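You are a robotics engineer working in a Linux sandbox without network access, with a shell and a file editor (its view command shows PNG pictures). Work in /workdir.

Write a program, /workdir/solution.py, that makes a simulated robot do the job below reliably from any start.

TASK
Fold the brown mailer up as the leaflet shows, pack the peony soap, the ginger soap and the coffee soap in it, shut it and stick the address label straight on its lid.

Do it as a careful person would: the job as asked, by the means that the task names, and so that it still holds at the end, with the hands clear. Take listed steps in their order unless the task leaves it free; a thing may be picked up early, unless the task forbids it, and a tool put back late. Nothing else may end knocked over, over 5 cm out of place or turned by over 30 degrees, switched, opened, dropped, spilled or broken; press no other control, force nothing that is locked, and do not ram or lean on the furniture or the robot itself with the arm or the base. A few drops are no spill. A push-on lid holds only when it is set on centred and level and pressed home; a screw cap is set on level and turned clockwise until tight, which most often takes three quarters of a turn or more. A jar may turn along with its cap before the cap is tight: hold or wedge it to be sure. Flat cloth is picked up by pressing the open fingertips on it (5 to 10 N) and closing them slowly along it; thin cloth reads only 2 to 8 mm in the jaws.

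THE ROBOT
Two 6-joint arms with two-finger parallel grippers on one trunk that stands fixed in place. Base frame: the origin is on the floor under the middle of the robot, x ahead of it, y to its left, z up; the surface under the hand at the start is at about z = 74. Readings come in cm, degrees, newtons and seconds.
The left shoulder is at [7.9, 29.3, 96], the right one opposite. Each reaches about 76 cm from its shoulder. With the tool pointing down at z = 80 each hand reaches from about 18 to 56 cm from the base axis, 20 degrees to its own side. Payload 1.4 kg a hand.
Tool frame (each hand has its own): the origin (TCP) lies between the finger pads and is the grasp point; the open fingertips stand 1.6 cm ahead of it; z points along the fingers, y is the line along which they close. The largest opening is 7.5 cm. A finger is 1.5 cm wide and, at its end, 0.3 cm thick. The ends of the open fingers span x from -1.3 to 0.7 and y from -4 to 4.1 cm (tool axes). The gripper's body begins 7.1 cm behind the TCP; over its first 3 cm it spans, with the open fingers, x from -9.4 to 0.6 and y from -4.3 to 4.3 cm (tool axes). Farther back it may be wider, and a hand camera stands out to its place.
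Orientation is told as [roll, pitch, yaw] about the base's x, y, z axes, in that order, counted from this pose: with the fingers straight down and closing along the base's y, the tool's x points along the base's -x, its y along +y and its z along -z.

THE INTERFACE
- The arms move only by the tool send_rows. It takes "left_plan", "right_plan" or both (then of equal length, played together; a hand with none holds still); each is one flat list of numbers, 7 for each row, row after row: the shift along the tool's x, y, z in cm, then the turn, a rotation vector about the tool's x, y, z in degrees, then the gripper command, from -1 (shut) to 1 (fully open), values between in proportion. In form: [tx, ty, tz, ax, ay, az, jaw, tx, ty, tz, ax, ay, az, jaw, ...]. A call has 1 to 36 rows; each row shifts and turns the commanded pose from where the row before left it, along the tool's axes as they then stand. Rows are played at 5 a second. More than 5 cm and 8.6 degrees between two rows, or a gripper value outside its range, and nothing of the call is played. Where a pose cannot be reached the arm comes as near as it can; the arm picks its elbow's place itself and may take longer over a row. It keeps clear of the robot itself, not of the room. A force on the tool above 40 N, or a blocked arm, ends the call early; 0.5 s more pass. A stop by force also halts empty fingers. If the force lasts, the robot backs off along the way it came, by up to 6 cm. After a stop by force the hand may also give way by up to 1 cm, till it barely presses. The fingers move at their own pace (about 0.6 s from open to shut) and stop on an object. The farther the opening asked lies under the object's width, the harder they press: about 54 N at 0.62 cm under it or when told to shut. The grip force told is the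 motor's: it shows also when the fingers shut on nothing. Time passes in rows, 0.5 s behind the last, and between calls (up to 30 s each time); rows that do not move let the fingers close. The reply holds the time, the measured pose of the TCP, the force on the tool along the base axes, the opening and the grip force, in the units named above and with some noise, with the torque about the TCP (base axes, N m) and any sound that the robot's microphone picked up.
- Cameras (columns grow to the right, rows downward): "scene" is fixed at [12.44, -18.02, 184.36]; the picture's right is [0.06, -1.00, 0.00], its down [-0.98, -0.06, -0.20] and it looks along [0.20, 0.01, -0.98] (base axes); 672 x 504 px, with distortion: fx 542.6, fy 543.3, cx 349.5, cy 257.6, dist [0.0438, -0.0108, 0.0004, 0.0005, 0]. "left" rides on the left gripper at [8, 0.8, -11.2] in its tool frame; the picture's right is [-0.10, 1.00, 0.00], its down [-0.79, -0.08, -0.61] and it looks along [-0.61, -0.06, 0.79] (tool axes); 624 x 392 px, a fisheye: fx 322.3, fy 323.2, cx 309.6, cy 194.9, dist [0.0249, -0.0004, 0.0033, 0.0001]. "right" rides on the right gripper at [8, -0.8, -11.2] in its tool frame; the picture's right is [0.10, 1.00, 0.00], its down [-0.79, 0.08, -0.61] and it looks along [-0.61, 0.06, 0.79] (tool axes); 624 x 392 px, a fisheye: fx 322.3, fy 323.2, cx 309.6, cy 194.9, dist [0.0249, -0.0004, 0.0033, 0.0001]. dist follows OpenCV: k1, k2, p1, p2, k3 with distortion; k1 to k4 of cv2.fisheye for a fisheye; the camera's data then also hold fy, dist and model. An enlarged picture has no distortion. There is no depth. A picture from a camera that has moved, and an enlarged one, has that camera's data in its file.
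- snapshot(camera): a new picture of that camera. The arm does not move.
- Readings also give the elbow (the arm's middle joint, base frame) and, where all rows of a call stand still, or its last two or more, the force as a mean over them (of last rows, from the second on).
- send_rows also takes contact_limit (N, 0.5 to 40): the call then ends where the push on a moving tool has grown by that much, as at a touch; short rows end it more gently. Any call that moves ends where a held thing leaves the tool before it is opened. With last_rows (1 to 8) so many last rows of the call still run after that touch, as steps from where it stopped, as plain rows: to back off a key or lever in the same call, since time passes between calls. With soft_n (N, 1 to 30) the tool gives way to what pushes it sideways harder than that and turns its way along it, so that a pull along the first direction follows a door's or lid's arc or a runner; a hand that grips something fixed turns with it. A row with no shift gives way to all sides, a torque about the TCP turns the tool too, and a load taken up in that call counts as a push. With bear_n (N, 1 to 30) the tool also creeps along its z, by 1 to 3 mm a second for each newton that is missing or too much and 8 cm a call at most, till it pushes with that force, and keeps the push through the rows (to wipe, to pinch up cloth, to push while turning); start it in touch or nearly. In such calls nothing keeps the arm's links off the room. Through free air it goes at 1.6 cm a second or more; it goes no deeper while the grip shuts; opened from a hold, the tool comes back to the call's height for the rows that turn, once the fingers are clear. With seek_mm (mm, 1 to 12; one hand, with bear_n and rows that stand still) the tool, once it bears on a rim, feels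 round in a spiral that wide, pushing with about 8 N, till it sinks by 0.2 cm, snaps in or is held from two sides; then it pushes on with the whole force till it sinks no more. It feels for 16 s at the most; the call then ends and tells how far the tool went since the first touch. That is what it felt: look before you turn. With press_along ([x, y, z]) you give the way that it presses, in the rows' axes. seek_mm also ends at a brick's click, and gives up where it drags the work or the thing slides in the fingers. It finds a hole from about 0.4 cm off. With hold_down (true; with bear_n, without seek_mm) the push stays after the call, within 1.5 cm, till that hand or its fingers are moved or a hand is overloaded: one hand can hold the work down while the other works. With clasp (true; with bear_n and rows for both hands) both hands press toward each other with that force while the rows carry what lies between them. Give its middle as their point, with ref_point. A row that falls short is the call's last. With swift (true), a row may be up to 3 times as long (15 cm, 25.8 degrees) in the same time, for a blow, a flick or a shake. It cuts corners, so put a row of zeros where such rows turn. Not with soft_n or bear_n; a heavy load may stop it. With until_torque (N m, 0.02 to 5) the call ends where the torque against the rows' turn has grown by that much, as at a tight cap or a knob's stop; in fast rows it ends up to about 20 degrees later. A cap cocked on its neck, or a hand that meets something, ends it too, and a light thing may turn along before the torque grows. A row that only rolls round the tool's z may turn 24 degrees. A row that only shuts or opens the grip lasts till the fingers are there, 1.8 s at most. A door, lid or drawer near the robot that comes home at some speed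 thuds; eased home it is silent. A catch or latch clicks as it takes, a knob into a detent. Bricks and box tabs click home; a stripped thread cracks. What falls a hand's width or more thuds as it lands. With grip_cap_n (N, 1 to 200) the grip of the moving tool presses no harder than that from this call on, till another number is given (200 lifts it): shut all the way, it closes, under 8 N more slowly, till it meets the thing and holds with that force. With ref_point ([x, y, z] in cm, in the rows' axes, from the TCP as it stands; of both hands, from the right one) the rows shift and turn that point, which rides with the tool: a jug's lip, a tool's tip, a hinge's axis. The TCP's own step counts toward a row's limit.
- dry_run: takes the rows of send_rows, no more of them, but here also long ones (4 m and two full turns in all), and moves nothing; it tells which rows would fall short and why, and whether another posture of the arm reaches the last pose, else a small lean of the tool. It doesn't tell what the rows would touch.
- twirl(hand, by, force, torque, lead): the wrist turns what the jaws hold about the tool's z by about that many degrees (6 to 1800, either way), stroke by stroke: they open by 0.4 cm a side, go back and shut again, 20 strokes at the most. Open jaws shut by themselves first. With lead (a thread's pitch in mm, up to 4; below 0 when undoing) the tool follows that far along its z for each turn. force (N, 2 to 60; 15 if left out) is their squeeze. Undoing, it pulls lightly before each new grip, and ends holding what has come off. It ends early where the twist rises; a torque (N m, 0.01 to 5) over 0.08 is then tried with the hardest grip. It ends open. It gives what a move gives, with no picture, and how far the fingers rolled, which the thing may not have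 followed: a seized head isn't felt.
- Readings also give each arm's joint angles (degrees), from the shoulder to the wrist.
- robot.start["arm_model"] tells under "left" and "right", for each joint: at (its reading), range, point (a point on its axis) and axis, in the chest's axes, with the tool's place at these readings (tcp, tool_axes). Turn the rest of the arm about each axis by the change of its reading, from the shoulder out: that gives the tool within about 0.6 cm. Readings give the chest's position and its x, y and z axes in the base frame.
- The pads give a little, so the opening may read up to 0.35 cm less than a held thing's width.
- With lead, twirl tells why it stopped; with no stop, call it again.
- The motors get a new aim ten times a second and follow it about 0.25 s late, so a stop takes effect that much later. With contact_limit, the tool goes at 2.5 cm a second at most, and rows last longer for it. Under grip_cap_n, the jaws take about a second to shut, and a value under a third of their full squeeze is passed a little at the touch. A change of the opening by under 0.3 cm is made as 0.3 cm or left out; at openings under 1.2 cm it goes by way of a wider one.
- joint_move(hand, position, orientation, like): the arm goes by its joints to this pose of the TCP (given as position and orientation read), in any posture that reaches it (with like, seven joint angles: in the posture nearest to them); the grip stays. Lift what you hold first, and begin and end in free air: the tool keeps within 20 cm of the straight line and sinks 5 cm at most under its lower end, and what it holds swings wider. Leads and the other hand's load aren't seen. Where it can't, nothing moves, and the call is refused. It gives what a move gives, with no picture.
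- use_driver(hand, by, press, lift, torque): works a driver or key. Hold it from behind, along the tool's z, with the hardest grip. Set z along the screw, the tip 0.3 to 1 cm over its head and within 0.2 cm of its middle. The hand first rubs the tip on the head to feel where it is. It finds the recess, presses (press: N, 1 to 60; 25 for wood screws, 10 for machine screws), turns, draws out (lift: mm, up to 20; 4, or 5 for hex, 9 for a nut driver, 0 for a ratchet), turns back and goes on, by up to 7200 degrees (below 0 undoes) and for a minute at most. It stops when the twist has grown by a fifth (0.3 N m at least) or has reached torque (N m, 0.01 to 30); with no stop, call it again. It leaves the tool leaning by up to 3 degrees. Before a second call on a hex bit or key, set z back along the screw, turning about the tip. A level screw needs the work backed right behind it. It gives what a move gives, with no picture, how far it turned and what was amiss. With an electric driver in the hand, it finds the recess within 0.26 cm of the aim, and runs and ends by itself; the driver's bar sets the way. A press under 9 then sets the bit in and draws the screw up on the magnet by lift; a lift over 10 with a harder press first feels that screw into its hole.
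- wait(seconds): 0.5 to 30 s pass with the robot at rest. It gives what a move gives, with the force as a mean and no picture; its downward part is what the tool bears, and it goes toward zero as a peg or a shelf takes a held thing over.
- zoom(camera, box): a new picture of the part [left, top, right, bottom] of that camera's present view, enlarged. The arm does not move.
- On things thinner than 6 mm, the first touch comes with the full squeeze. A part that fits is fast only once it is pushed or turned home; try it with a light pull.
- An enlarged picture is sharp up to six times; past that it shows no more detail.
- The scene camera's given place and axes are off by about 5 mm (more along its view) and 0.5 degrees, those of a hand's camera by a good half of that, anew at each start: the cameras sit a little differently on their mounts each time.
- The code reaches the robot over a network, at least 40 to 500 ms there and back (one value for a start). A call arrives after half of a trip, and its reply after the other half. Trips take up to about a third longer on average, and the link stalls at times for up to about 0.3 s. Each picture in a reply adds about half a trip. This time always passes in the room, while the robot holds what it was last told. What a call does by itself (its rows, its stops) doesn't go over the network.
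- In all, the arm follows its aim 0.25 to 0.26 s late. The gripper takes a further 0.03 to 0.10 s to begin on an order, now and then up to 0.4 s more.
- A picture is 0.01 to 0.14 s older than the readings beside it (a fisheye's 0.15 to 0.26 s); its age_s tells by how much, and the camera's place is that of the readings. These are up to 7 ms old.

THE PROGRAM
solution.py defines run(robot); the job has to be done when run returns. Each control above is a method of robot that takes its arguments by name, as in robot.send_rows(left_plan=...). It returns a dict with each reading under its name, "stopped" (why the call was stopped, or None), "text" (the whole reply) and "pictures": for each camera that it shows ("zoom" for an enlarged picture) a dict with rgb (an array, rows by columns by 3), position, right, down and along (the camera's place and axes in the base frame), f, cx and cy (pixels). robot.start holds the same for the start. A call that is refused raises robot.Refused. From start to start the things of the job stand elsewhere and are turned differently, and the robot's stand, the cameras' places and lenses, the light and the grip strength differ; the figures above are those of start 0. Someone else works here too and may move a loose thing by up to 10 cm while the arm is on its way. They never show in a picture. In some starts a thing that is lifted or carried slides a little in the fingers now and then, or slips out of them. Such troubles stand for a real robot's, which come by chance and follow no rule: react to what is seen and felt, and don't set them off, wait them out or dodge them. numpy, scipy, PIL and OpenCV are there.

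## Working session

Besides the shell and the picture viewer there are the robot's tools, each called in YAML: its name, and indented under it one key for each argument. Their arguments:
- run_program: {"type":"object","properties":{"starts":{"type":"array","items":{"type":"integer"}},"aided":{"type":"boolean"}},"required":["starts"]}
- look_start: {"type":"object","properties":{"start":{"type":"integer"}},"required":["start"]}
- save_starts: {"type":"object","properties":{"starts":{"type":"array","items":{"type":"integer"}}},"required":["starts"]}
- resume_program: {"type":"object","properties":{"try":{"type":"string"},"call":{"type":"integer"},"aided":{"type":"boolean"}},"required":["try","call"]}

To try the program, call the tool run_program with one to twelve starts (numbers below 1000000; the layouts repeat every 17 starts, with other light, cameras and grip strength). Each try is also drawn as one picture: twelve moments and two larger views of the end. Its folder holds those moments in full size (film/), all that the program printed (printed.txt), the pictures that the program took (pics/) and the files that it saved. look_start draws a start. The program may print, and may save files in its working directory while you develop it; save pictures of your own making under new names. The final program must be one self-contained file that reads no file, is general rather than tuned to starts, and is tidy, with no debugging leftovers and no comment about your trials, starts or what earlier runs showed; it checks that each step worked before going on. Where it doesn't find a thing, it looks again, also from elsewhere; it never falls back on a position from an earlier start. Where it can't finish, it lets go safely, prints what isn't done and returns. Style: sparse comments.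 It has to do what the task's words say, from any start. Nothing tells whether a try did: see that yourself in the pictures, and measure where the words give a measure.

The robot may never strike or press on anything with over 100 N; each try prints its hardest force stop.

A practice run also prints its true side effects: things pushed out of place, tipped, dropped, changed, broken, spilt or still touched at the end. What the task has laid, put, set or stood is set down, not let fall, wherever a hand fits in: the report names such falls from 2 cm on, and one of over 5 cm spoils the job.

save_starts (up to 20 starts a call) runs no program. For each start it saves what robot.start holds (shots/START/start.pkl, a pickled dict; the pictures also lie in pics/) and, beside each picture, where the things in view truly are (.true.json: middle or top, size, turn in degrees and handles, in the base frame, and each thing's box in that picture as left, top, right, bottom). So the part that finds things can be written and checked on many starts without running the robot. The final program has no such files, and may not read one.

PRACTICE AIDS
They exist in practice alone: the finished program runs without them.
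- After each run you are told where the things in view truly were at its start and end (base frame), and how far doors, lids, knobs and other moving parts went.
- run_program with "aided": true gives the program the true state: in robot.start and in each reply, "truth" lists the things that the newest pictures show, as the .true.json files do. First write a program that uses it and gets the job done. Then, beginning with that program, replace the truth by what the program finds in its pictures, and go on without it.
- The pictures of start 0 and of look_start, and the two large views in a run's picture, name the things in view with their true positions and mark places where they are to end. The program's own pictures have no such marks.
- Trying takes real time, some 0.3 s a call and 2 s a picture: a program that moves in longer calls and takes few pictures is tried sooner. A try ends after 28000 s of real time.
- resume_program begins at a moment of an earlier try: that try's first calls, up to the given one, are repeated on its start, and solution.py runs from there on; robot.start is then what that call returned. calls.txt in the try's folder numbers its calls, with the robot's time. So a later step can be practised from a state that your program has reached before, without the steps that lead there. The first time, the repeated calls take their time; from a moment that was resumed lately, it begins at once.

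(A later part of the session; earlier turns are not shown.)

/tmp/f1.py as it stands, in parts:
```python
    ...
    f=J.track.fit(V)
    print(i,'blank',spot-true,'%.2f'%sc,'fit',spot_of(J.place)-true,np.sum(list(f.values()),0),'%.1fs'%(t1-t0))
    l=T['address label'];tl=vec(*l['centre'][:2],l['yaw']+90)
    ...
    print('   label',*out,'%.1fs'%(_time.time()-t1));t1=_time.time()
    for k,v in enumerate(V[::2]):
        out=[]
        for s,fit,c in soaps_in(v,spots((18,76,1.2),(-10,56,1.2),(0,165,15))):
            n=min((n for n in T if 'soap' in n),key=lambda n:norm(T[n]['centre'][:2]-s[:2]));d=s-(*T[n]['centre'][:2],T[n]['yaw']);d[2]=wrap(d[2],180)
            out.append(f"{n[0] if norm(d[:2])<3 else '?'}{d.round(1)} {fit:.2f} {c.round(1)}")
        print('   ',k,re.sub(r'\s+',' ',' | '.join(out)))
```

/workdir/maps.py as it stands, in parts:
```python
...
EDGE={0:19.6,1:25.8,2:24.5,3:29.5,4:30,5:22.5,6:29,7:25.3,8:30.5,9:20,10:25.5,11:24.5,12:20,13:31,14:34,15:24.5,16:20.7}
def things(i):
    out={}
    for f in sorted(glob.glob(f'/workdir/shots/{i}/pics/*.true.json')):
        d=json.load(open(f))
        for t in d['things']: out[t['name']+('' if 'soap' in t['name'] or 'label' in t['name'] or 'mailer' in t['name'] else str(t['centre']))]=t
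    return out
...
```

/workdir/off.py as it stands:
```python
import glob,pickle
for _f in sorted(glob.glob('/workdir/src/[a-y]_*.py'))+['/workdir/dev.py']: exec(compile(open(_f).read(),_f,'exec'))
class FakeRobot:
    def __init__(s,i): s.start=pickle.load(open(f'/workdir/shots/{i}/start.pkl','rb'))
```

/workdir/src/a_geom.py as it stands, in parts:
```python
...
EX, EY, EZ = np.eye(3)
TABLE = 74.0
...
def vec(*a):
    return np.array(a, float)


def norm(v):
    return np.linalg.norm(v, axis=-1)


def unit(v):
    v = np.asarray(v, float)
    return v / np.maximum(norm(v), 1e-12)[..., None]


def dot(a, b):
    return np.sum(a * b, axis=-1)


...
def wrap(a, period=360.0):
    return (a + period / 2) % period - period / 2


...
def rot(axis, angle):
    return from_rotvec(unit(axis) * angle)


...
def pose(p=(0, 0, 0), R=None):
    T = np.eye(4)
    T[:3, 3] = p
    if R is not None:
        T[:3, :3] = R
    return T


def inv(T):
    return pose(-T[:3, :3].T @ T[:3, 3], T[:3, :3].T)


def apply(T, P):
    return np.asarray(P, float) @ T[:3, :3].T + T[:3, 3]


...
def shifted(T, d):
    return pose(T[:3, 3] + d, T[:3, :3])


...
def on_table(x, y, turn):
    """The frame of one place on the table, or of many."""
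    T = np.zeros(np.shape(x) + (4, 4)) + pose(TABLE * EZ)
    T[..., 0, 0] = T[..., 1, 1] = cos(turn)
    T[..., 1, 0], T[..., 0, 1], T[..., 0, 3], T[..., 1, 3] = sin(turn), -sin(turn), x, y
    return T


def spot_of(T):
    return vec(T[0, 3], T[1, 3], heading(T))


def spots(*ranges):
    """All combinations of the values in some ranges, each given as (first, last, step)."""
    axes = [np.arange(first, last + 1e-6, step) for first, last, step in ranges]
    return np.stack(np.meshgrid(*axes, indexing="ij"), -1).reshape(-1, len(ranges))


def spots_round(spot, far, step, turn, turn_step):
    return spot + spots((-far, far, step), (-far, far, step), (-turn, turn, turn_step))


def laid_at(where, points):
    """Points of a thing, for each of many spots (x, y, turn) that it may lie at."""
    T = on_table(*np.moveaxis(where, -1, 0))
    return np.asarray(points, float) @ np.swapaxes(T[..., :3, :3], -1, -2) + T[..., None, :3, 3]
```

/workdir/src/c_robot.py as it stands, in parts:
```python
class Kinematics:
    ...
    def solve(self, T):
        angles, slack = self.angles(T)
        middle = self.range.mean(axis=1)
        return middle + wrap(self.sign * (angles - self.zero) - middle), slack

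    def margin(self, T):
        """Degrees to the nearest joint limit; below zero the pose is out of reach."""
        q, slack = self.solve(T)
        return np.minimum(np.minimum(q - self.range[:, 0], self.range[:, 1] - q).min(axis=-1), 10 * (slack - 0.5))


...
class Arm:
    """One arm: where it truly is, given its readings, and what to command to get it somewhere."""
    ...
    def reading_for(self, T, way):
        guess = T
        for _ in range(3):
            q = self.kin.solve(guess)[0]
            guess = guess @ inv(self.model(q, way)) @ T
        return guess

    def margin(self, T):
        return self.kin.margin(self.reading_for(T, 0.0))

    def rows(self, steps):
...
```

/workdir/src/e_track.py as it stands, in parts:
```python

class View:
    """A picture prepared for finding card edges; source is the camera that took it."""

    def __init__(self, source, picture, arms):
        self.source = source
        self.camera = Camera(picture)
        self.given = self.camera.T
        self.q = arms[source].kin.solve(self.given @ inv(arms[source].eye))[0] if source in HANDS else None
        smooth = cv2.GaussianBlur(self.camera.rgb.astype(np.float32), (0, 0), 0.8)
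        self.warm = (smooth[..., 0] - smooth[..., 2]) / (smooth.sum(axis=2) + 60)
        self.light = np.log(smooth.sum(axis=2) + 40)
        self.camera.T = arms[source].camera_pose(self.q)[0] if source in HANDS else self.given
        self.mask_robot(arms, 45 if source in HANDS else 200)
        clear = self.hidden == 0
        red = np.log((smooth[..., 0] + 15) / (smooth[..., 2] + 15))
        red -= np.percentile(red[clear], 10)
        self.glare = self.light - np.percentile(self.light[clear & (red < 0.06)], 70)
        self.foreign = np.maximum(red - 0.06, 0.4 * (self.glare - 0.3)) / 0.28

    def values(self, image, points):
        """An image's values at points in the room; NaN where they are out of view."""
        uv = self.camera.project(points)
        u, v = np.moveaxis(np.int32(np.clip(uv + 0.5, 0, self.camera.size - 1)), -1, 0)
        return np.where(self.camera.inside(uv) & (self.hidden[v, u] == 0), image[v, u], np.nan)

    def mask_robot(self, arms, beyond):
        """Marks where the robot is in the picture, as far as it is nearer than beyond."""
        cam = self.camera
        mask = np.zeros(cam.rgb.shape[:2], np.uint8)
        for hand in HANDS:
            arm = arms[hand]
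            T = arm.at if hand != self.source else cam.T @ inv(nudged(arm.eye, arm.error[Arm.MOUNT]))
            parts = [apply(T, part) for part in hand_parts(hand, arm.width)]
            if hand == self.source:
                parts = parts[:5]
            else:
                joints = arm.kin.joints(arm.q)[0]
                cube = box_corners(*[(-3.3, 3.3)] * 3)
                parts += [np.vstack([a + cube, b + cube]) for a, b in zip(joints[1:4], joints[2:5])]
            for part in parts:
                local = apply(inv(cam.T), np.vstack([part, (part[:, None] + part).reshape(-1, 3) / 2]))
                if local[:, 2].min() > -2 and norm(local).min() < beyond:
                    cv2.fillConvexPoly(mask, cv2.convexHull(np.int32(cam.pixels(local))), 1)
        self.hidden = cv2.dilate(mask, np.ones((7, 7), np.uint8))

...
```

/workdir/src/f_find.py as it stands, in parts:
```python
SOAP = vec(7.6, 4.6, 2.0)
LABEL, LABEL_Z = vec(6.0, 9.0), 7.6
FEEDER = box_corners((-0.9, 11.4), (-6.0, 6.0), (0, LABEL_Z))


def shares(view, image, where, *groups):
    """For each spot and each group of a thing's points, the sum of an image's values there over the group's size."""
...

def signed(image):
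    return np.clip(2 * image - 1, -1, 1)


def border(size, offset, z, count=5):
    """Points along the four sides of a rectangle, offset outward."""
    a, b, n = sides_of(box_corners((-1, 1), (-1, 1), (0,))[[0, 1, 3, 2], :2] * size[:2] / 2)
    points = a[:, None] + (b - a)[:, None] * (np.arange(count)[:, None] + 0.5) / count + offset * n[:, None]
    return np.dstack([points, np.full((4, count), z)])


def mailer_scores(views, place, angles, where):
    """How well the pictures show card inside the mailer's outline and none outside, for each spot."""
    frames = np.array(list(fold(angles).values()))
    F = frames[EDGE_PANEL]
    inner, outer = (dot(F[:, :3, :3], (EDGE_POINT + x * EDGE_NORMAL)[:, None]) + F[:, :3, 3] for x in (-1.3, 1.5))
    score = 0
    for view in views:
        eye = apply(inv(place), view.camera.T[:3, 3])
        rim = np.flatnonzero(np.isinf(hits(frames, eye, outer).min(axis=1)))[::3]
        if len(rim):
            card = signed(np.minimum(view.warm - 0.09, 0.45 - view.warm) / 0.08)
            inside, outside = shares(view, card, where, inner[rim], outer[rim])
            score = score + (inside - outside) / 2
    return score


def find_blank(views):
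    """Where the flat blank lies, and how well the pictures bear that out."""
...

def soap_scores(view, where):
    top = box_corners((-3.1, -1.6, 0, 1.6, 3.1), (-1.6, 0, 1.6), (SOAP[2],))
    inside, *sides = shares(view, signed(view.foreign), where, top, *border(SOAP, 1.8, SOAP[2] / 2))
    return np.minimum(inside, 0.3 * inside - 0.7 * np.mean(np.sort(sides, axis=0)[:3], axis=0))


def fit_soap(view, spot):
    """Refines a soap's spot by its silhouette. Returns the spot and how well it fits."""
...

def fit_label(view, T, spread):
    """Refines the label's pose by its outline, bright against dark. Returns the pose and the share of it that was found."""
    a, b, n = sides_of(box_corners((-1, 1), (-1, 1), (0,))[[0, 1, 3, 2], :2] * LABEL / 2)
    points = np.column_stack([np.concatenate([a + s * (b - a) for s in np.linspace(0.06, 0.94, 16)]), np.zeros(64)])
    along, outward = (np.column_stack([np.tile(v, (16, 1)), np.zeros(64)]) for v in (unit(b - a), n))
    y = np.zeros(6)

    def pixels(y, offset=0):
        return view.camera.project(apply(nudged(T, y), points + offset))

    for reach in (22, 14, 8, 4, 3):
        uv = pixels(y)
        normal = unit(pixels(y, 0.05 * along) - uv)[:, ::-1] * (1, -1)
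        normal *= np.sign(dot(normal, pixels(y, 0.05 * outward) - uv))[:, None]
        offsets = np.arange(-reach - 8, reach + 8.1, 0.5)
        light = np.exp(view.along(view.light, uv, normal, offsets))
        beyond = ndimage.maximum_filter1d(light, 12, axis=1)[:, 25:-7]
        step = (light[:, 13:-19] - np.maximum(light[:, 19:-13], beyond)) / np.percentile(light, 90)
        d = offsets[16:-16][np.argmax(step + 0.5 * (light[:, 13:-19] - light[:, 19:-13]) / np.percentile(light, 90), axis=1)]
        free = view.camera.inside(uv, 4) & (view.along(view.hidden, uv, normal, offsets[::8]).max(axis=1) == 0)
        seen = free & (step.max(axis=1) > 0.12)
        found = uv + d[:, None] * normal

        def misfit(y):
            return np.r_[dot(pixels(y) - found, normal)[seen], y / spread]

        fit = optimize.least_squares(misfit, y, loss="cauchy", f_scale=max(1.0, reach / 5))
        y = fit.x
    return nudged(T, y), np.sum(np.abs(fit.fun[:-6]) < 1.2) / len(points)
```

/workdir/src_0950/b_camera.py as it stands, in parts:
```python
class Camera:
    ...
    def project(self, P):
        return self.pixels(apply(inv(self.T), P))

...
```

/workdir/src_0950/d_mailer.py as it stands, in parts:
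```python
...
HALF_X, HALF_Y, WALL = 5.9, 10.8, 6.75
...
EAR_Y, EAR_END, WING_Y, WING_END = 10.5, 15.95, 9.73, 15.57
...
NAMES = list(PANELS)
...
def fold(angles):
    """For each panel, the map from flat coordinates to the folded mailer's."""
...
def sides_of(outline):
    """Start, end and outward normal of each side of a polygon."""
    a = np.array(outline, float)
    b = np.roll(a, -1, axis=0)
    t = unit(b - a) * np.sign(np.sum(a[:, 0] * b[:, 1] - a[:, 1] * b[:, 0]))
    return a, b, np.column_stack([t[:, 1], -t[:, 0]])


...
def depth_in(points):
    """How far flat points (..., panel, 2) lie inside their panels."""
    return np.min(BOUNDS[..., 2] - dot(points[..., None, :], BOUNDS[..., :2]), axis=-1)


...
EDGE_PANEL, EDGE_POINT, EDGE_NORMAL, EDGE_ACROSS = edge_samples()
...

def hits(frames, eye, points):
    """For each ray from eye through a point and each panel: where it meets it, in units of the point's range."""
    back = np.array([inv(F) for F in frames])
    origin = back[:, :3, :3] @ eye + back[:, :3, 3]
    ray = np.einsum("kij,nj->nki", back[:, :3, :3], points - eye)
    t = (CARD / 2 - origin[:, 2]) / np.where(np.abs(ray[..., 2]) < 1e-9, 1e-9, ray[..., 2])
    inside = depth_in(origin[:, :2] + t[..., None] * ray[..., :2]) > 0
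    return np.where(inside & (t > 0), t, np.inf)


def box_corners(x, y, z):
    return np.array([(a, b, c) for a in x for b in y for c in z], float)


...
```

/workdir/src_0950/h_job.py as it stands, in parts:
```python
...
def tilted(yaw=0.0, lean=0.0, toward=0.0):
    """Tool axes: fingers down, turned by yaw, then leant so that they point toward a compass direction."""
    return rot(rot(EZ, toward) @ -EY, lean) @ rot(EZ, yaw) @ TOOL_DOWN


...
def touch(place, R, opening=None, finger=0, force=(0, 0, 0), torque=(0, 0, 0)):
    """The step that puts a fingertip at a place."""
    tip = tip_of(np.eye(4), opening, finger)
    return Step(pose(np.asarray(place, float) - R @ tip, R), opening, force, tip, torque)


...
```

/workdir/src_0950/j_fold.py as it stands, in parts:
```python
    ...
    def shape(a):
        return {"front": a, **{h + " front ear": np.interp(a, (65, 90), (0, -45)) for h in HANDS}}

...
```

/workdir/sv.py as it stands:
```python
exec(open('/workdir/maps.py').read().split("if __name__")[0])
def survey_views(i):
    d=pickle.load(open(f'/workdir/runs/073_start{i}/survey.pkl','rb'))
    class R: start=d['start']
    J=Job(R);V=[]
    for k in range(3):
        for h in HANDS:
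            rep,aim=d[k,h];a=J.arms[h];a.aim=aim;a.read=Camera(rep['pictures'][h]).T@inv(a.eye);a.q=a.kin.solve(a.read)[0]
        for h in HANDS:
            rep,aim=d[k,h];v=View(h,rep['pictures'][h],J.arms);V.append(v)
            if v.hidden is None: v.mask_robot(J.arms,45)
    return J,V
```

View /workdir/pics/f.png

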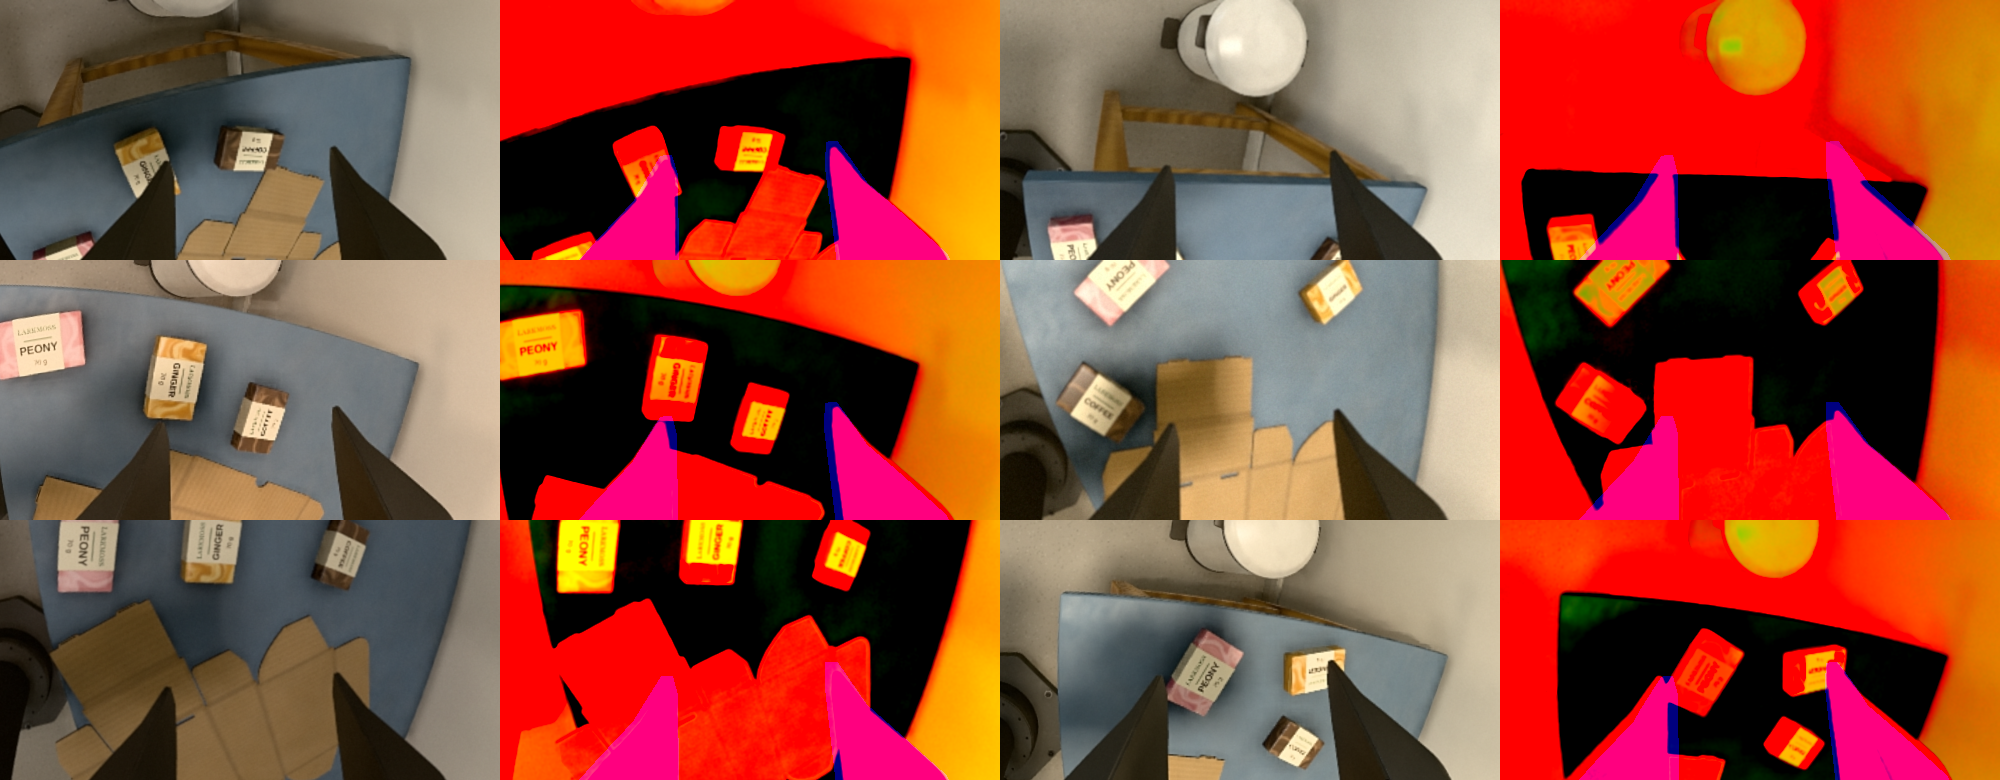

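```bash
cd /workdir && python3 - <<'E'
s=open('src/e_track.py').read()
s=s.replace('''        self.glare = self.light - np.percentile(self.light[clear & (red < 0.06)], 70)
        self.foreign = np.maximum(red - 0.06, 0.4 * (self.glare - 0.3)) / 0.28
''','''        self.glare = self.light - np.percentile(self.light[clear & (red < 0.06)], 70)
        self.foreign = signed(np.maximum(red - 0.06, 0.4 * (self.glare - 0.3)) / 0.28)
''')
s=s.replace('''class View:
    """A picture prepared for finding card edges; source is the camera that took it."""
''','''def signed(image):
    return np.clip(2 * image - 1, -1, 1)


class View:
    """A picture prepared for telling card and other things from the blue table; source is the camera that took it."""
''')
s=s.replace('''    def mask_robot(self, arms, beyond):''','''    def without(self, place, angles):
        """The map of what isn't table, with the mailer left out."""
        image, frames = self.foreign.copy(), fold(angles)
        for k, name in enumerate(NAMES):
            uv = self.camera.project(apply(place @ frames[name], EDGE_POINT[EDGE_PANEL == k] + 0.25 * EDGE_NORMAL[EDGE_PANEL == k]))
            cv2.fillPoly(image, [np.int32(uv)], 0.0)
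        return image

    def mask_robot(self, arms, beyond):''')
open('src/e_track.py','w').write(s)
s=open('src/f_find.py').read()
s=s.replace('''def signed(image):
    return np.clip(2 * image - 1, -1, 1)


''','')
a=s.index('def soap_scores');b=s.index('def fit_label')
s=s[:a]+'''def fit_soap(view, image, spot):
    """Refines a soap's spot by its silhouette. Returns the spot and how well it fits."""
    for far, turn in ((1.5, 15), (0.6, 6), (0.24, 2.4)):
        eye = apply(inv(on_table(*spot)), view.camera.T[:3, 3])
        corners = box_corners(*[(-x / 2, x / 2) for x in SOAP[:2]], (0, SOAP[2]))
        shadow = eye + (corners - eye) * eye[2] / (eye[2] - corners[:, 2:])
        a, b, n = sides_of(cv2.convexHull(np.float32(shadow[:, :2]))[:, 0])
        rim = [(p + s * unit(q - p), m) for p, q, m in zip(a, b, n) for s in np.arange(0.3, norm(q - p), 0.6)]
        points, normals = np.pad(np.swapaxes(rim, 0, 1), ((0, 0), (0, 0), (0, 1)))
        where = spots_round(spot, far, far / 3, turn, turn / 3)
        groups = [np.vstack([points + s * x * normals for x in (0.15, 0.3, 0.3 + far / 2)]) for s in (-1, 1)]
        inside, outside = shares(view, image, where, *groups)
        spot = where[np.argmax(inside - outside)]
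    return spot, np.max(inside - outside) / 2


def soap_kind(view, spot):
    """Tells the soaps apart by the colour of their ends against that of the paper band."""
    ends, band = (laid_at(spot, box_corners(x, (-1.6, -0.8, 0, 0.8, 1.6), (SOAP[2],)))
                  for x in ((-3.3, -2.8, 2.8, 3.3), (-1.4, -0.7, 0, 0.7, 1.4)))
    ends, band = (np.array([view.values(c + 10.0, points) for c in np.moveaxis(view.camera.rgb, -1, 0)]) for points in (ends, band))
    if min(np.isfinite(ends[0]).sum(), np.isfinite(band[0]).sum()) < 8:
        return None
    red, green, blue = np.log(np.nanmedian(ends, axis=1) / np.nanpercentile(band, 70, axis=1))
    if red < -0.42:
        return "coffee" if blue < red - 0.15 else None
    if blue < green - 0.18:
        return "ginger"
    return "peony" if green < min(red, blue) - 0.03 and green < -0.08 else None


def find_soaps(view, image, where):
    """For each soap that a picture shows at one of the given spots: how well it fits, and its spot."""
    top = box_corners((-3.1, -1.6, 0, 1.6, 3.1), (-1.6, 0, 1.6), (SOAP[2],))
    inside, *sides = shares(view, image, where, top, *border(SOAP, 1.8, SOAP[2] / 2))
    scores, found = np.minimum(inside, 0.3 * inside - 0.7 * np.mean(sides, axis=0)), {}
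    for _ in range(6):
        if scores.max() < 0.4:
            break
        spot, fit = fit_soap(view, image, where[np.argmax(scores)])
        scores[norm(where[:, :2] - where[np.argmax(scores), :2]) < 4] = 0
        kind = soap_kind(view, spot)
        if kind and fit > found.get(kind, (0.45,))[0]:
            found[kind] = fit, spot
    return found


def find_label(view, where):
    """The likeliest spot of the label, white with the dark feeder behind it, and how well it fits."""
    image = signed((view.glare + 0.25) / 0.7)
    behind = box_corners((5, 7, 9), (-3.5, 0, 3.5), (LABEL_Z,))
    inside, outside = border(LABEL, -0.7, LABEL_Z, 7), border(LABEL, 1.0, LABEL_Z)
    for step in (0.5, 0.25, 0.1):
        parts = shares(view, image, where, *inside, *outside, behind)
        scores = np.minimum(np.sort(parts[:4] - parts[4:8], axis=0)[:3].mean(axis=0) / 2, 0.2 - parts[8])
        best = where[np.argmax(scores)]
        where = spots_round(best, 2 * step, step, 16 * step, 8 * step)
    return best, scores.max()


'''+s[b:]
open('src/f_find.py','w').write(s)
s=open('/tmp/f1.py').read()
a=s.index("    for k,v in enumerate(V[::2])")
s=s[:a]+'''    out=[]
    for k,v in enumerate(V[::2]):
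        for n,(fit,s) in find_soaps(v,v.without(J.place,J.angles),spots((18,76,1.2),(-10,56,1.2),(0,165,15))).items():
            t=T[n+' soap'];d=s-(*t['centre'][:2],t['yaw']);d[2]=wrap(d[2],180)
            out.append(f"{k}{n[0]}{d.round(1)} {fit:.2f}")
    print('   ',re.sub(r'\\s+',' ',' | '.join(out)))
'''
s=s.replace("    print(i,'blank'","    if 0: print(i,'blank'")
open('/tmp/f1.py','w').write(s)
E
python3 /tmp/f1.py 2>&1 | grep -v Warn
```

```text
   label 0.16 0.20 [ -1.3  19.4 -75.8] 0.27 0.52 [ 28.2  12.5 -88.4] 0.77 0.95 [-1.2  0.9 -0.6] 1.2s
    0p[-0.6 0.4 -0.2] 0.93 | 0g[-0.6 0.1 0.2] 0.52 | 1c[-0.6 -0.2 -2.2] 0.75 | 1p[-0.7 0.2 5.6] 0.48 | 1g[-0.6 0.2 1.4] 0.55 | 2c[-0.6 -0.1 -2.6] 0.61
   label 0.12 0.25 [-17.9  12.   25.8] 0.65 1.00 [0.1 0.5 1.5] 0.82 0.98 [0.2 0.4 1.1] 1.3s
    1c[-1.2 0.2 1.6] 0.78 | 1p[-1. -0.8 2. ] 0.90 | 1g[-0.9 -0.5 0. ] 0.68 | 2p[-0.9 -0.9 0.8] 0.59
   label 0.63 0.78 [-0.5  0.5 -0.3] 0.42 0.66 [ 19.6  -8.7 -75.8] 0.24 0.38 [19.5 -9.4 -4.1] 1.1s
    2c[ 0. 0. -0.4] 0.90 | 2g[ 0.1 0.2 -1.8] 0.79 | 2p[0.3 0.3 0. ] 0.62
   label 0.40 0.52 [ 22.9   8.7 -62.9] 0.58 0.61 [-0.5  0.6 -0.3] 0.34 0.22 [  9.3 -22.3  60.3] 1.2s
    1c[-0. 0.2 -0.6] 0.81 | 1g[-0.1 -0.2 -1. ] 0.76 | 1p[-0. -0.1 -2. ] 0.51 | 2p[ 0.1 0.1 -3.2] 0.58
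   label 0.30 0.59 [ 16.3  12.4 -70.5] 0.82 0.83 [-0.5  0.3  0.8] 0.46 0.58 [-0.6  0.1  0.5] 1.1s
    1c[-1.1 -0.1 -0.8] 0.73 | 1g[-0.9 -0.4 -0.6] 0.59 | 1p[-0.8 -0.4 0.2] 0.58 | 2p[-0.9 -0.5 1. ] 0.81 | 2g[-0.9 -0.4 2.8] 0.75 | 2c[-1. -0.1 0.2] 0.59
   label 0.79 0.98 [-0.5  0.1  0.7] 0.30 0.22 [ 35.3 -11.9  56.2] 0.44 0.52 [ 24.9  -9.1 -56.8] 1.1s
    1c[-0.7 -0.4 -1. ] 0.80 | 2c[-0.7 -0.4 -1.2] 0.88 | 2g[-0.8 -0.5 0. ] 0.78 | 2p[-0.8 -0.6 -0.8] 0.78
   label 0.22 0.41 [ 12.7  10.4 -74.3] 0.80 0.97 [-0.7  0.6 -0.2] 0.76 0.75 [-0.6  0.6 -0.5] 1.2s
    1g[-0.3 -0.2 -0.2] 0.87 | 1c[-0.4 -0.2 -2. ] 0.83 | 1p[-0.3 0.1 -1.6] 0.68 | 2g[-0.2 -0.2 -0.2] 0.90 | 2c[-0.4 -0.3 -0.2] 0.79
   label 0.20 0.39 [ 27.7  11.2 -58.6] 0.77 0.95 [-0.3  0.4  0.4] 0.29 0.31 [ -3.4  -3.2 -70.1] 1.2s
    1c[-0.3 -0.3 -0.8] 0.94 | 1g[-0.5 -0.2 -0.8] 0.83 | 1p[-0.3 -0.4 0. ] 0.97 | 2p[-0.4 -0.5 0. ] 0.73
   label 0.40 0.56 [ 11.    6.1 -54.7] 0.72 0.91 [-0.9  0.3 -0.6] 0.33 0.22 [ 10.8 -18.9  23.6] 1.4s
    1c[-1.1 -0.2 1.4] 0.80 | 2p[-0.9 -0.2 -0.2] 0.82 | 2c[-1. -0. 0.] 0.80 | 2g[-0.9 -0.2 1.8] 0.73
```

```bash
cd /workdir && cat > /tmp/s1.py <<'E'
exec(open('/workdir/maps.py').read().split("if __name__")[0])
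K=Arm('left',FakeRobot(0).start).kin
def G(off,lean,turn,skew=0,yaw=0): return rot4(turn)@touch((off,0,.6),rot(EZ,yaw)@rot(EX,skew)@tilted(0,lean,0)).T
rot4=lambda a:pose((0,0,0),rot(EZ,a))
def m(B,g): return min(K.margin(B@g),K.margin(shifted(B@g,5*EZ)))
PACK=[(0,30),(.8,36),(1.5,42),(-1.2,22),(-1.8,17)]
for i in range(17):
    out=[]
    for n,t in things(i).items():
        if 'soap' not in n: continue
        B=on_table(*t['centre'][:2],t['yaw'])
        a=max(m(B,G(o,l,tu)) for o,l in PACK for tu in(0,180))
        if a>8: continue
        b=max(m(B,G(0,l,tu)) for l in(0,10,20,30,42) for tu in(0,180))
        c=[max(m(B,G(0,l,tu,s*k)) for l in(0,10,20,30,42) for tu in(0,180) for k in(1,-1)) for s in(10,20,30)]
        d=[max(m(B,G(0,l,tu,0,s*k)) for l in(0,10,20,30,42) for tu in(0,180) for k in(1,-1)) for s in(15,30)]
        print(i,n[0],t['centre'][:2],t['yaw'],'pack %.0f any %.0f'%(a,b),'roll',np.round(c),'yaw',np.round(d))
E
python3 /tmp/s1.py
```

```text
7 g [64.1, 34.7] 90.0 pack -57 any -57 roll [-12.  31.  37.] yaw [-21.  16.]
14 p [70.5, 37.5] 160.0 pack -13 any 0 roll [19. 36. 52.] yaw [12. 15.]
```

```bash
cd /workdir && python3 - <<'E'
s=open('src/f_find.py').read()
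s=s.replace('''FEEDER = box_corners((-0.9, 11.4), (-6.0, 6.0), (0, LABEL_Z))
''','')
s=s.replace('''    image = signed((view.glare + 0.25) / 0.7)
    behind''','''    white, dark = signed((view.glare + 0.25) / 0.7), signed(np.minimum(-view.glare / 0.4, (0.13 - view.warm) / 0.08))
    behind''')
s=s.replace('''        parts = shares(view, image, where, *inside, *outside, behind)
        scores = np.minimum(np.sort(parts[:4] - parts[4:8], axis=0)[:3].mean(axis=0) / 2, 0.2 - parts[8])
''','''        parts = shares(view, white, where, *inside, *outside)
        scores = np.sort(parts[:4] - parts[4:], axis=0)[:3].mean(axis=0) / 2
        scores = np.minimum(scores, 0.2 + shares(view, dark, where, behind)[0])
''')
open('src/f_find.py','w').write(s)
s=open('src/c_robot.py').read()
s=s.replace('''        return self.kin.margin(self.reading_for(T, 0.0))
''','''        return self.kin.margin(T, self.error[:6]) if T.ndim > 2 else self.kin.margin(self.reading_for(T, 0.0))
''')
s=s.replace('''    def margin(self, T):
        """Degrees to the nearest joint limit; below zero the pose is out of reach."""
        q, slack = self.solve(T)
''','''    def margin(self, T, offsets=0.0):
        """Degrees to the nearest joint limit; below zero the pose is out of reach."""
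        q, slack = self.solve(T)
        q = q - offsets
''')
open('src/c_robot.py','w').write(s)
s=open('src/d_mailer.py').read()
s=s.replace('''def hits(frames, eye, points):''','''def edge_points(angles, outward=0.0):
    """Points along the panels' edges, for the mailer in a given shape."""
    F = np.array(list(fold(angles).values()))[EDGE_PANEL]
    return dot(F[:, :3, :3], (EDGE_POINT + outward * EDGE_NORMAL)[:, None]) + F[:, :3, 3]


def hits(frames, eye, points):''')
s+='''

def hand_points(hand, opening):
    """Points spread over the hand, in its tool frame."""
    points = np.vstack([(part + (part[:, None] - part) * s).reshape(-1, 3)
                        for part in hand_parts(hand, opening) for s in (0, 1 / 3)])
    points = points[np.argsort(-norm(points - (-2, 0, -9)))]
    return points[np.unique(np.round(points / 2.2), axis=0, return_index=True)[1]]
'''
open('src/d_mailer.py','w').write(s)
s=open('src/f_find.py').read()
s=s.replace('''    F = frames[EDGE_PANEL]
    inner, outer = (dot(F[:, :3, :3], (EDGE_POINT + x * EDGE_NORMAL)[:, None]) + F[:, :3, 3] for x in (-1.3, 1.5))
''','''    inner, outer = edge_points(angles, -1.3), edge_points(angles, 1.5)
''')
open('src/f_find.py','w').write(s)
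s=open('src/e_track.py').read()
s=s.replace('''        image, frames = self.foreign.copy(), fold(angles)
        for k, name in enumerate(NAMES):
            uv = self.camera.project(apply(place @ frames[name], EDGE_POINT[EDGE_PANEL == k] + 0.25 * EDGE_NORMAL[EDGE_PANEL == k]))
            cv2.fillPoly(image, [np.int32(uv)], 0.0)
''','''        image, uv = self.foreign.copy(), np.int32(self.camera.project(apply(place, edge_points(angles, 0.25))))
        for k in range(len(NAMES)):
            cv2.fillPoly(image, [uv[EDGE_PANEL == k]], 0.0)
''')
open('src/e_track.py','w').write(s)
E
cat > src/g_room.py <<'E'


class Block:
    """An upright box on the table, given by its extent in a frame."""

    def __init__(self, frame, x, y, height):
        self.back, self.low, self.high = inv(frame), vec(x[0], y[0], -9), vec(x[1], y[1], height)

    def distance(self, points):
        local = apply(self.back, points)
        out = np.maximum(self.low - local, local - self.high)
        return norm(np.maximum(out, 0)) + np.minimum(out.max(axis=-1), 0)


def soap_block(spot):
    return Block(on_table(*spot), *[(-x / 2, x / 2) for x in SOAP[:2]], SOAP[2])


def feeder_block(label):
    return Block(on_table(*spot_of(label)), (-3.0, 11.4), (-6.0, 6.0), LABEL_Z + 0.2)


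def box_blocks(place, open_lid=True):
    walls = Block(place, (-HALF_X - 0.3, HALF_X + 0.3), (-HALF_Y - 0.2, HALF_Y + 0.2), 7.1)
    return [walls, Block(place, (HALF_X - 0.6, HALF_X + 1.2), (-WING_END, WING_END), 25)][:1 + open_lid]


class Room:
    """The table from above: its front and left edge, and what stands on it."""

    CORNER = vec(0, -70)

    def __init__(self, views, place, soaps, label):
        cells = laid_at(np.zeros(3), spots((0, 99, 1), (-70, 69, 1), (0, 0, 1))).reshape(100, 140, 3)
        bare = ndimage.binary_opening(np.any([view.values(view.foreign, cells) < -0.5 for view in views], axis=0), iterations=2)
        known = [soap_block(spot).distance(cells) < 4 for spot in soaps] + [feeder_block(label).distance(cells) < 3]
        known.append(depth_in(apply(inv(place), cells)[..., None, :2]).max(axis=-1) > -2.5)
        parts = ndimage.label(bare | np.any(known, axis=0))[0]
        free = parts == np.bincount(parts[parts > 0]).argmax()
        bare &= free
        self.front = np.percentile(np.argmax(bare, axis=0)[bare.any(axis=0)], 25) - 0.5
        self.left = 69.5 - np.percentile(np.argmax(bare[:, ::-1], axis=1)[bare.any(axis=1)], 30)
        free |= (cells[..., 0] < self.front + 2.5) | (cells[..., 1] > self.left - 2.5)
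        self.open = ndimage.distance_transform_edt(ndimage.binary_closing(np.pad(free, 4, "edge"), iterations=2)[4:-4, 4:-4]) - 0.5
        self.feeder = feeder_block(label)

    def inset(self, points):
        """How far points lie inside the table's edges."""
        return np.minimum(points[..., 0] - self.front, self.left - points[..., 1])

    def clearance(self, points, blocks=()):
        """The least distance of each set of points from all that stands on the table."""
        i, j = np.moveaxis(np.int32(np.clip(points[..., :2] - self.CORNER + 0.5, 0, np.subtract(self.open.shape, 1))), -1, 0)
        least = np.maximum(self.open[i, j], points[..., 2] - TABLE - 16).min(axis=-1)
        for block in (self.feeder, *blocks):
            low = (points[..., 2] < TABLE + block.high[2] + 3).reshape(-1, points.shape[-2]).any(axis=0)
            least = np.minimum(least, block.distance(points[..., low, :]).min(axis=-1, initial=9))
        return least
E
cat > /tmp/f3.py <<'E'
exec(open('/workdir/sv.py').read())
ims=[];print(len(hand_points('left',5)))
for i in range(9):
    J,V=survey_views(i);T=things(i)
    J.track.place=on_table(*find_blank(V[:4])[0]);J.track.fit(V)
    L=[find_label(v,spots((22,64,1.5),(-54,-8,1.5),(-60,60,10))) for v in V[1::2]]
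    l=max(L,key=lambda x:x[1])[0]
    R=Room(V,J.place,[vec(*t['centre'][:2],t['yaw']) for n,t in T.items() if 'soap' in n],on_table(*l))
    print(i,np.round([x[1] for x in L],2),R.front,EDGE[i],R.left)
    im=np.uint8(np.dstack([np.clip(R.open*40,0,255)]*3));im[int(R.front)]=(0,0,255);im[:,int(R.left+70)]=(0,0,255)
    P=np.int32(apply(J.place,edge_points({})));im[P[:,0],P[:,1]+70]=(30,90,160);im[int(l[0]),int(l[1])+70]=(0,200,0)
    ims.append(cv2.resize(im[::-1,::-1],None,fx=3,fy=3,interpolation=0))
cv2.imwrite('pics/room.png',np.vstack([np.hstack(ims[j:j+3]) for j in(0,3,6)]))
E
python3 /tmp/f3.py
```

```text
155
0 [0.12 0.28 0.77] 18.5 19.6 33.5
1 [0.13 0.62 0.81] 24.5 25.8 37.5
2 [0.63 0.36 0.32] 24.5 24.5 52.5
3 [0.26 0.57 0.29] 29.5 29.5 46.5
4 [0.2  0.77 0.43] 29.5 30 46.5
5 [0.65 0.31 0.2 ] 19.5 22.5 51.5
6 [0.2  0.79 0.76] 29.5 29 41.5
7 [0.2  0.78 0.24] 24.5 25.3 42.5
8 [0.25 0.74 0.35] 29.5 30.5 47.5
```

View /workdir/pics/room.png

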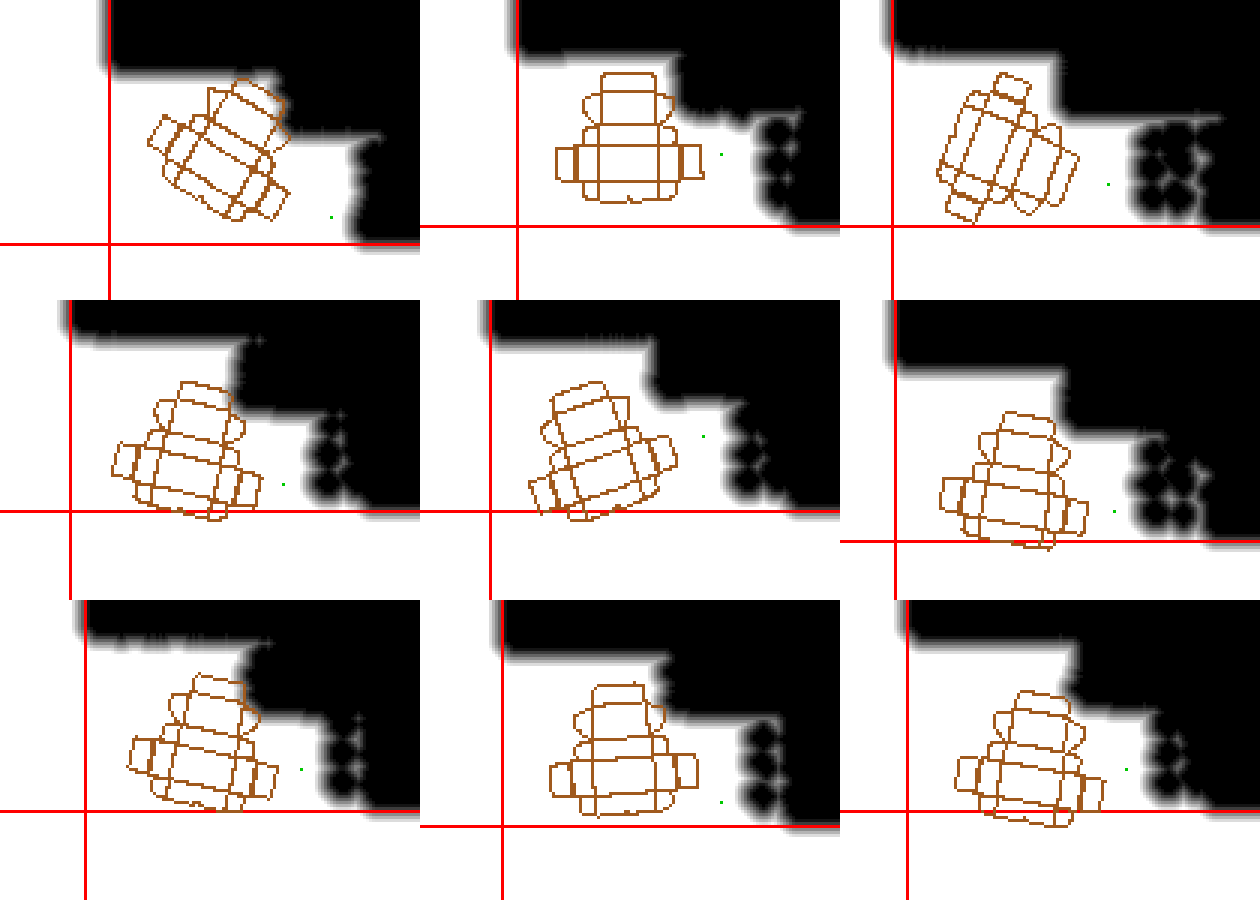

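```bash
cd /workdir && for f in e33 e34 e35; do echo "## $f"; cat exp/$f.py; done; cut -c1-230 runs/066_start10/printed.txt | head -50; cut -c1-230 runs/069_start10/printed.txt | head -30
```

```text
## e33
def run(robot):
    J,resumed=begin(robot)
    fold_wings(J);ckpt(J,'wings')
    if J.arms['right'].width<.45: return
    start_tuck(J,'left')
    J.robot.snapshot(camera='scene')
    shut_lid(J,'left')
    J.arms.wait(2);J.track.may_have_moved(1,3);J.look(*HANDS);S(J,'shut',[])
    ckpt(J,'shut')
## e34
def run(robot):
    J,resumed=begin(robot)
    J.robot.snapshot(camera='scene');S(J,'at',['left'],-1)
    lower_lid(J,'left')
    J.arms.wait(2);S(J,'shut',[])
    ckpt(J,'shut')
## e35
def run(robot):
    J,resumed=begin(robot)
    J.move({'right':lifted(behind_box(),vec(1,10,10))},speed=15)
    J.travel({h:touch((-3,17,14),tilted(-30,27,-40),7.5) for h in HANDS},height=13)
    J.track.expect({"tuck": 88, "lid": 91, "left wing": 100, "right wing": 100}, 1)
    J.track.may_have_moved(1.5,4);J.look(*HANDS);S(J,'shut',[])
    ckpt(J,'closed')
    L=on_table(38.6,-40,4)
    for k,st in enumerate([touch((1,0,16),tilted(0,10,0),7.5),touch((-4,4,12),tilted(70,35,-70),7.5),touch((-7,0,10),tilted(0,50,0),7.5)]):
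        print(J.arms['right'].margin(L@st.T))
        J.arms.move({'right':st},L,rest=3)
        r=J.robot.snapshot(camera='right');pickle.dump((r['pictures']['right'],J.arms['right'].camera_pose(J.arms['right'].q)[0],r['truth']),open(f'lab{k}.pkl','wb'))
    J.robot.zoom(camera='scene',box=[370,330,490,430])
turned l[ 3.8 10.7 13.2] e[-0.1 0.1 0.1][-0. 1. 2.] x[-1. -0. 1.] w0.2 g60 r[ 5.7 8.3 10.9] e[-0.1 0.2 -0.9][ 1. 0. -1.] x[ 1. -0. -6.] w0.2 g60 M[-0.8 -0. ] 1 tilt4 z74.5 lfe90 li97 lo90 lt82 lw64 L3 ri92 ro90 rt87 
start l[ 3.3 12. 11.9] e[-0.1 -0.2 0. ][-0. 0. 0.] x[ 1. -0. 0.] w3.9 r[ 5.7 8.5 10.9] e[ 0.1 0.4 -0.9][ 1. 0. -0.] x[ 1. -1. -6.] w0.2 g60 M[-0.6 -0.1] -0 tilt5 z74.7 lw58 rw-2 
swept l[ 2.2 9.6 12. ] e[-0.3 -0.4 0.2][-1. 1. -0.] x[ 0. -1. 1.] w4.7 r[ 5.7 8.5 11. ] e[ 0.1 0.3 -0.8][ 1. 1. -0.] x[ 1. -4. -7.] w0.2 g60 M[-0.7 -0.1] -0 tilt4 z74.6 lw98 
swept l[ 2.4 6.8 12.2] e[-0.8 -0.9 0.4][-1. 1. -1.] x[ 1. -1. -0.] w3.6 r[ 5.6 8.4 11. ] e[ 0.1 0.3 -0.8][ 1. 1. -0.] x[ 1. -5. -7.] w0.2 g60 M[-0.7 0. ] 1 tilt4 z74.6 lw135 
swept l[ 4.7 6.4 12.2] e[-0.6 0.1 0.3][-1. 2. -0.] x[ 2. -2. -2.] w0.7 g54 r[ 5.4 8.5 10.9] e[-0.1 0.4 -0.9][ 1. 1. -0.] x[ 0. -1. -7.] w0.2 g60 M[-0.8 -0.1] 1 tilt3 z74.4 lw172 
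turned l[ 5.6 5.9 11.9] e[-0.2 -0.4 0.1][-1. 0. -1.] x[ 1. 1. -8.] w0.7 g52 r[ 4. 11.1 12.5] e[ 0.1 0.5 -0.7][0. 1. 3.] x[ 1. -2. -2.] w0.2 g60 M[ 0. -0.8] 2 L-1 rw68 
start l[ 5.2 5.9 11.9] e[-0.2 -0.4 0.1][-0. 0. -1.] x[ 1. 1. -8.] w0.7 g53 r[ 2.9 12.3 11.4] e[-0.4 0.1 -0.5][ 1. 1. -0.] x[ 2. -0. 3.] w4.0 M[ 0. -0.8] 2 tilt1 z74.2 rw65 
swept l[ 5.2 5.9 12. ] e[-0.1 -0.4 0.2][-1. 0. -1.] x[ 1. -2. -8.] w0.7 g53 r[ 1.7 10.1 11.1] e[-0.8 0.1 -0.7][ 1. 1. -1.] x[ 2. -3. 1.] w4.7 M[ 0. -0.8] 2 tilt1 z74.2 rw97 
swept l[ 5.2 5.9 12. ] e[-0.1 -0.4 0.2][-1. 0. -1.] x[ 1. -2. -7.] w0.7 g53 r[ 2.8 7.4 11.3] e[-0.4 -0.4 -0.6][ 0. 1. -1.] x[ 1. -3. 2.] w3.6 M[ 0. -0.8] 2 tilt1 z74.3 rw134 
swept l[ 5.1 6.1 11.9] e[-0.2 -0.2 0.1][-0. 0. -1.] x[ 1. 1. -8.] w0.7 g53 r[ 5.3 7. 11.2] e[-0. 0.6 -0.6][ 1. 1. -0.] x[ 1. -2. -0.] w0.6 g51 M[-0.1 -0.5] 1 tilt1 z74.2 rw172 
== wings call 224
turned l[ 4. 0.7 18.1] e[-0.1 0.2 -0.6][-0. 2. 0.] x[-1. 1. -2.] w0.2 g60 M[-0.1 -0.3] -0 B91 F90 lw104 T78 
start l[ 5.5 0.7 22.6] e[ 0.6 -0.3 0.4][-0. -1. -0.] x[0. 1. 1.] w3.5 M[-0. -0.3] -0 T39 
t51 l[ 2.7 1. 20.5] e[-0.1 0. -0.2][ 1. 0. -0.] x[-2. -0. -1.] w4.7 r[ 5.3 6.9 11. ] e[-0.1 0.5 -0.8][ 1. -0. -1.] x[ 3. -2. -4.] w0.6 g50 M[-0. -0.3] -0 tilt1 z74.3 L1 T63 
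t71 l[ 1.9 1. 18.8] e[-0.2 0. -0.8][ 1. 1. -1.] x[-1. 1. -3.] w5.2 r[ 5.5 7. 11. ] e[ 0.1 0.6 -0.8][ 1. -1. -1.] x[ 3. -2. -4.] w0.6 g50 M[-0. -0.3] -0 tilt2 z74.3 T89 
t86 l[ 2. 1. 17.6] e[ 0.2 0. -1. ][ 1. -0. -1.] x[-0. 1. -3.] w5.5 r[ 5.3 6.8 11.1] e[-0.1 0.5 -0.7][ 0. -0. -1.] x[ 1. -2. -5.] w0.6 g50 M[-0. -0.2] -0 tilt1 z74.2 T106 
t101 l[ 2.1 1.1 17.6] e[ 0.4 0.1 -0.1][ 0. -1. -0.] x[ 0. -0. -6.] w5.2 r[ 5.3 6.8 11.1] e[-0.1 0.4 -0.7][ 0. 0. -1.] x[ 0. -2. -5.] w0.6 g50 M[ 0.1 -0.2] -0 tilt1 z74.2  
t116 l[ 2.4 1.2 17.4] e[0.6 0.2 0.6][-0. -2. 0.] x[-1. -1. -8.] w3.6 g4 r[ 5.1 6.7 11.1] e[-0.3 0.4 -0.7][ 0. 0. -1.] x[ 0. -2. -5.] w0.6 g50 M[-0. -0.1] -1 T113 
corner l[ 1.8 1.1 17. ] e[-0. 0.1 0.2][ 1. -1. -0.] x[ 0. -0. -5.] w3.6 M[0.3 0.1] -2 L6 rw104 
== corner call 241
lowered l[-7. 2.9 11.2] e[-4.9 1.9 -2.8][ 5. 11. -1.] x[ 1. -1. -4.] w3.6 g2 M[-1.6 1.3] -2 L62 T79 
lowered l[-7.8 3.2 6.7] e[-3.4 2.2 -3.2][5. 9. 0.] x[ 4. -3. -8.] w3.6 M[-1.1 1.4] -2 L81 T72 
lowered l[-7. 2.3 5.3] e[-2.2 1.3 -2.4][ 3. 5. -0.] x[ 4. -2. -7.] w3.6 M[0.2 0.9] -4 F91 L84 T70 
opened l[-3.1 2.2 7.8] e[-1.4 1.2 -2. ][3. 4. 1.] x[-3. 2. 2.] w6.8 M[-0.2 1.1] -3 T63 
pressed l[-2.5 1.7 6.9] e[-0.2 0.7 0.2][ 1. -0. 1.] x[ 2. -3. -16.] w7.3 M[0.8 0.2] -3 L87 T43 
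  look250  [ 94 317] [39.33  2.86] -7.7 T90/54 L92/53 lw90/103 rw90/103 lt90/82 rt90/87 li90/97
shut M[ 0.2 -0. ] -0 L53 T54 
== shut call 250
at l[ 1.8 1.1 17. ] e[-0. 0.1 0.2][ 1. -1. -0.] x[ 0. -0. -5.] w3.6 M[0.3 0.1] -2 B91 F90 lbe90 li97 lo90 lt82 lw103 L6 rt87 rw104 T114 
stop r[8.9 1.3 2.5] e[ 0. 0.2 -1.4][ 1. -0. -0.] x[-0. 0. 2.] w5.0 M[0.3 0.1] -2 L23 ri92 ro90 
low44 l[-2.8 1.4 12.7] e[0.8 0.4 0.8][ 0. -2. 0.] x[ 5. -3. -9.] w3.9 g13 r[6.2 1.8 3.1] e[-0.3 0.3 -1.4][ 1. 0. -0.] x[-4. 0. 2.] w4.9 M[0.3 0.1] -2 L39 
low56 l[-3.8 1.4 10.7] e[0.7 0.4 1. ][ 1. -1. 1.] x[ 8. -5. -11.] w3.9 g11 r[6.1 1.8 3.1] e[-0.3 0.3 -1.4][ 1. 1. -0.] x[-4. 0. 1.] w4.9 M[0.3 0.1] -2 L51 
low66 l[-4.2 1.4 8.6] e[0.5 0.4 0.7][ 1. -1. 1.] x[ 10. -6. -10.] w3.8 g8 r[6.2 1.7 3.1] e[-0.3 0.2 -1.4][ 1. 0. -0.] x[-5. 0. 1.] w4.9 M[0.3 0.1] -2 tilt2 z74.3 L64 
opened l[-1.5 1.6 9.4] e[ 0.4 0.6 -0.2][ 1. -1. 1.] x[-2. 0. -3.] w6.8 M[-0.8 -0. ] -5 L71 T103 
pressed l[-3. 2.1 6.5] e[-0.7 1.1 -0.2][2. 2. 1.] x[ 3. -4. -18.] w7.2 M[-1.6 0.1] -4 L92 T88 
shut M[-1.6 0.1] -4  
== shut call 251
```

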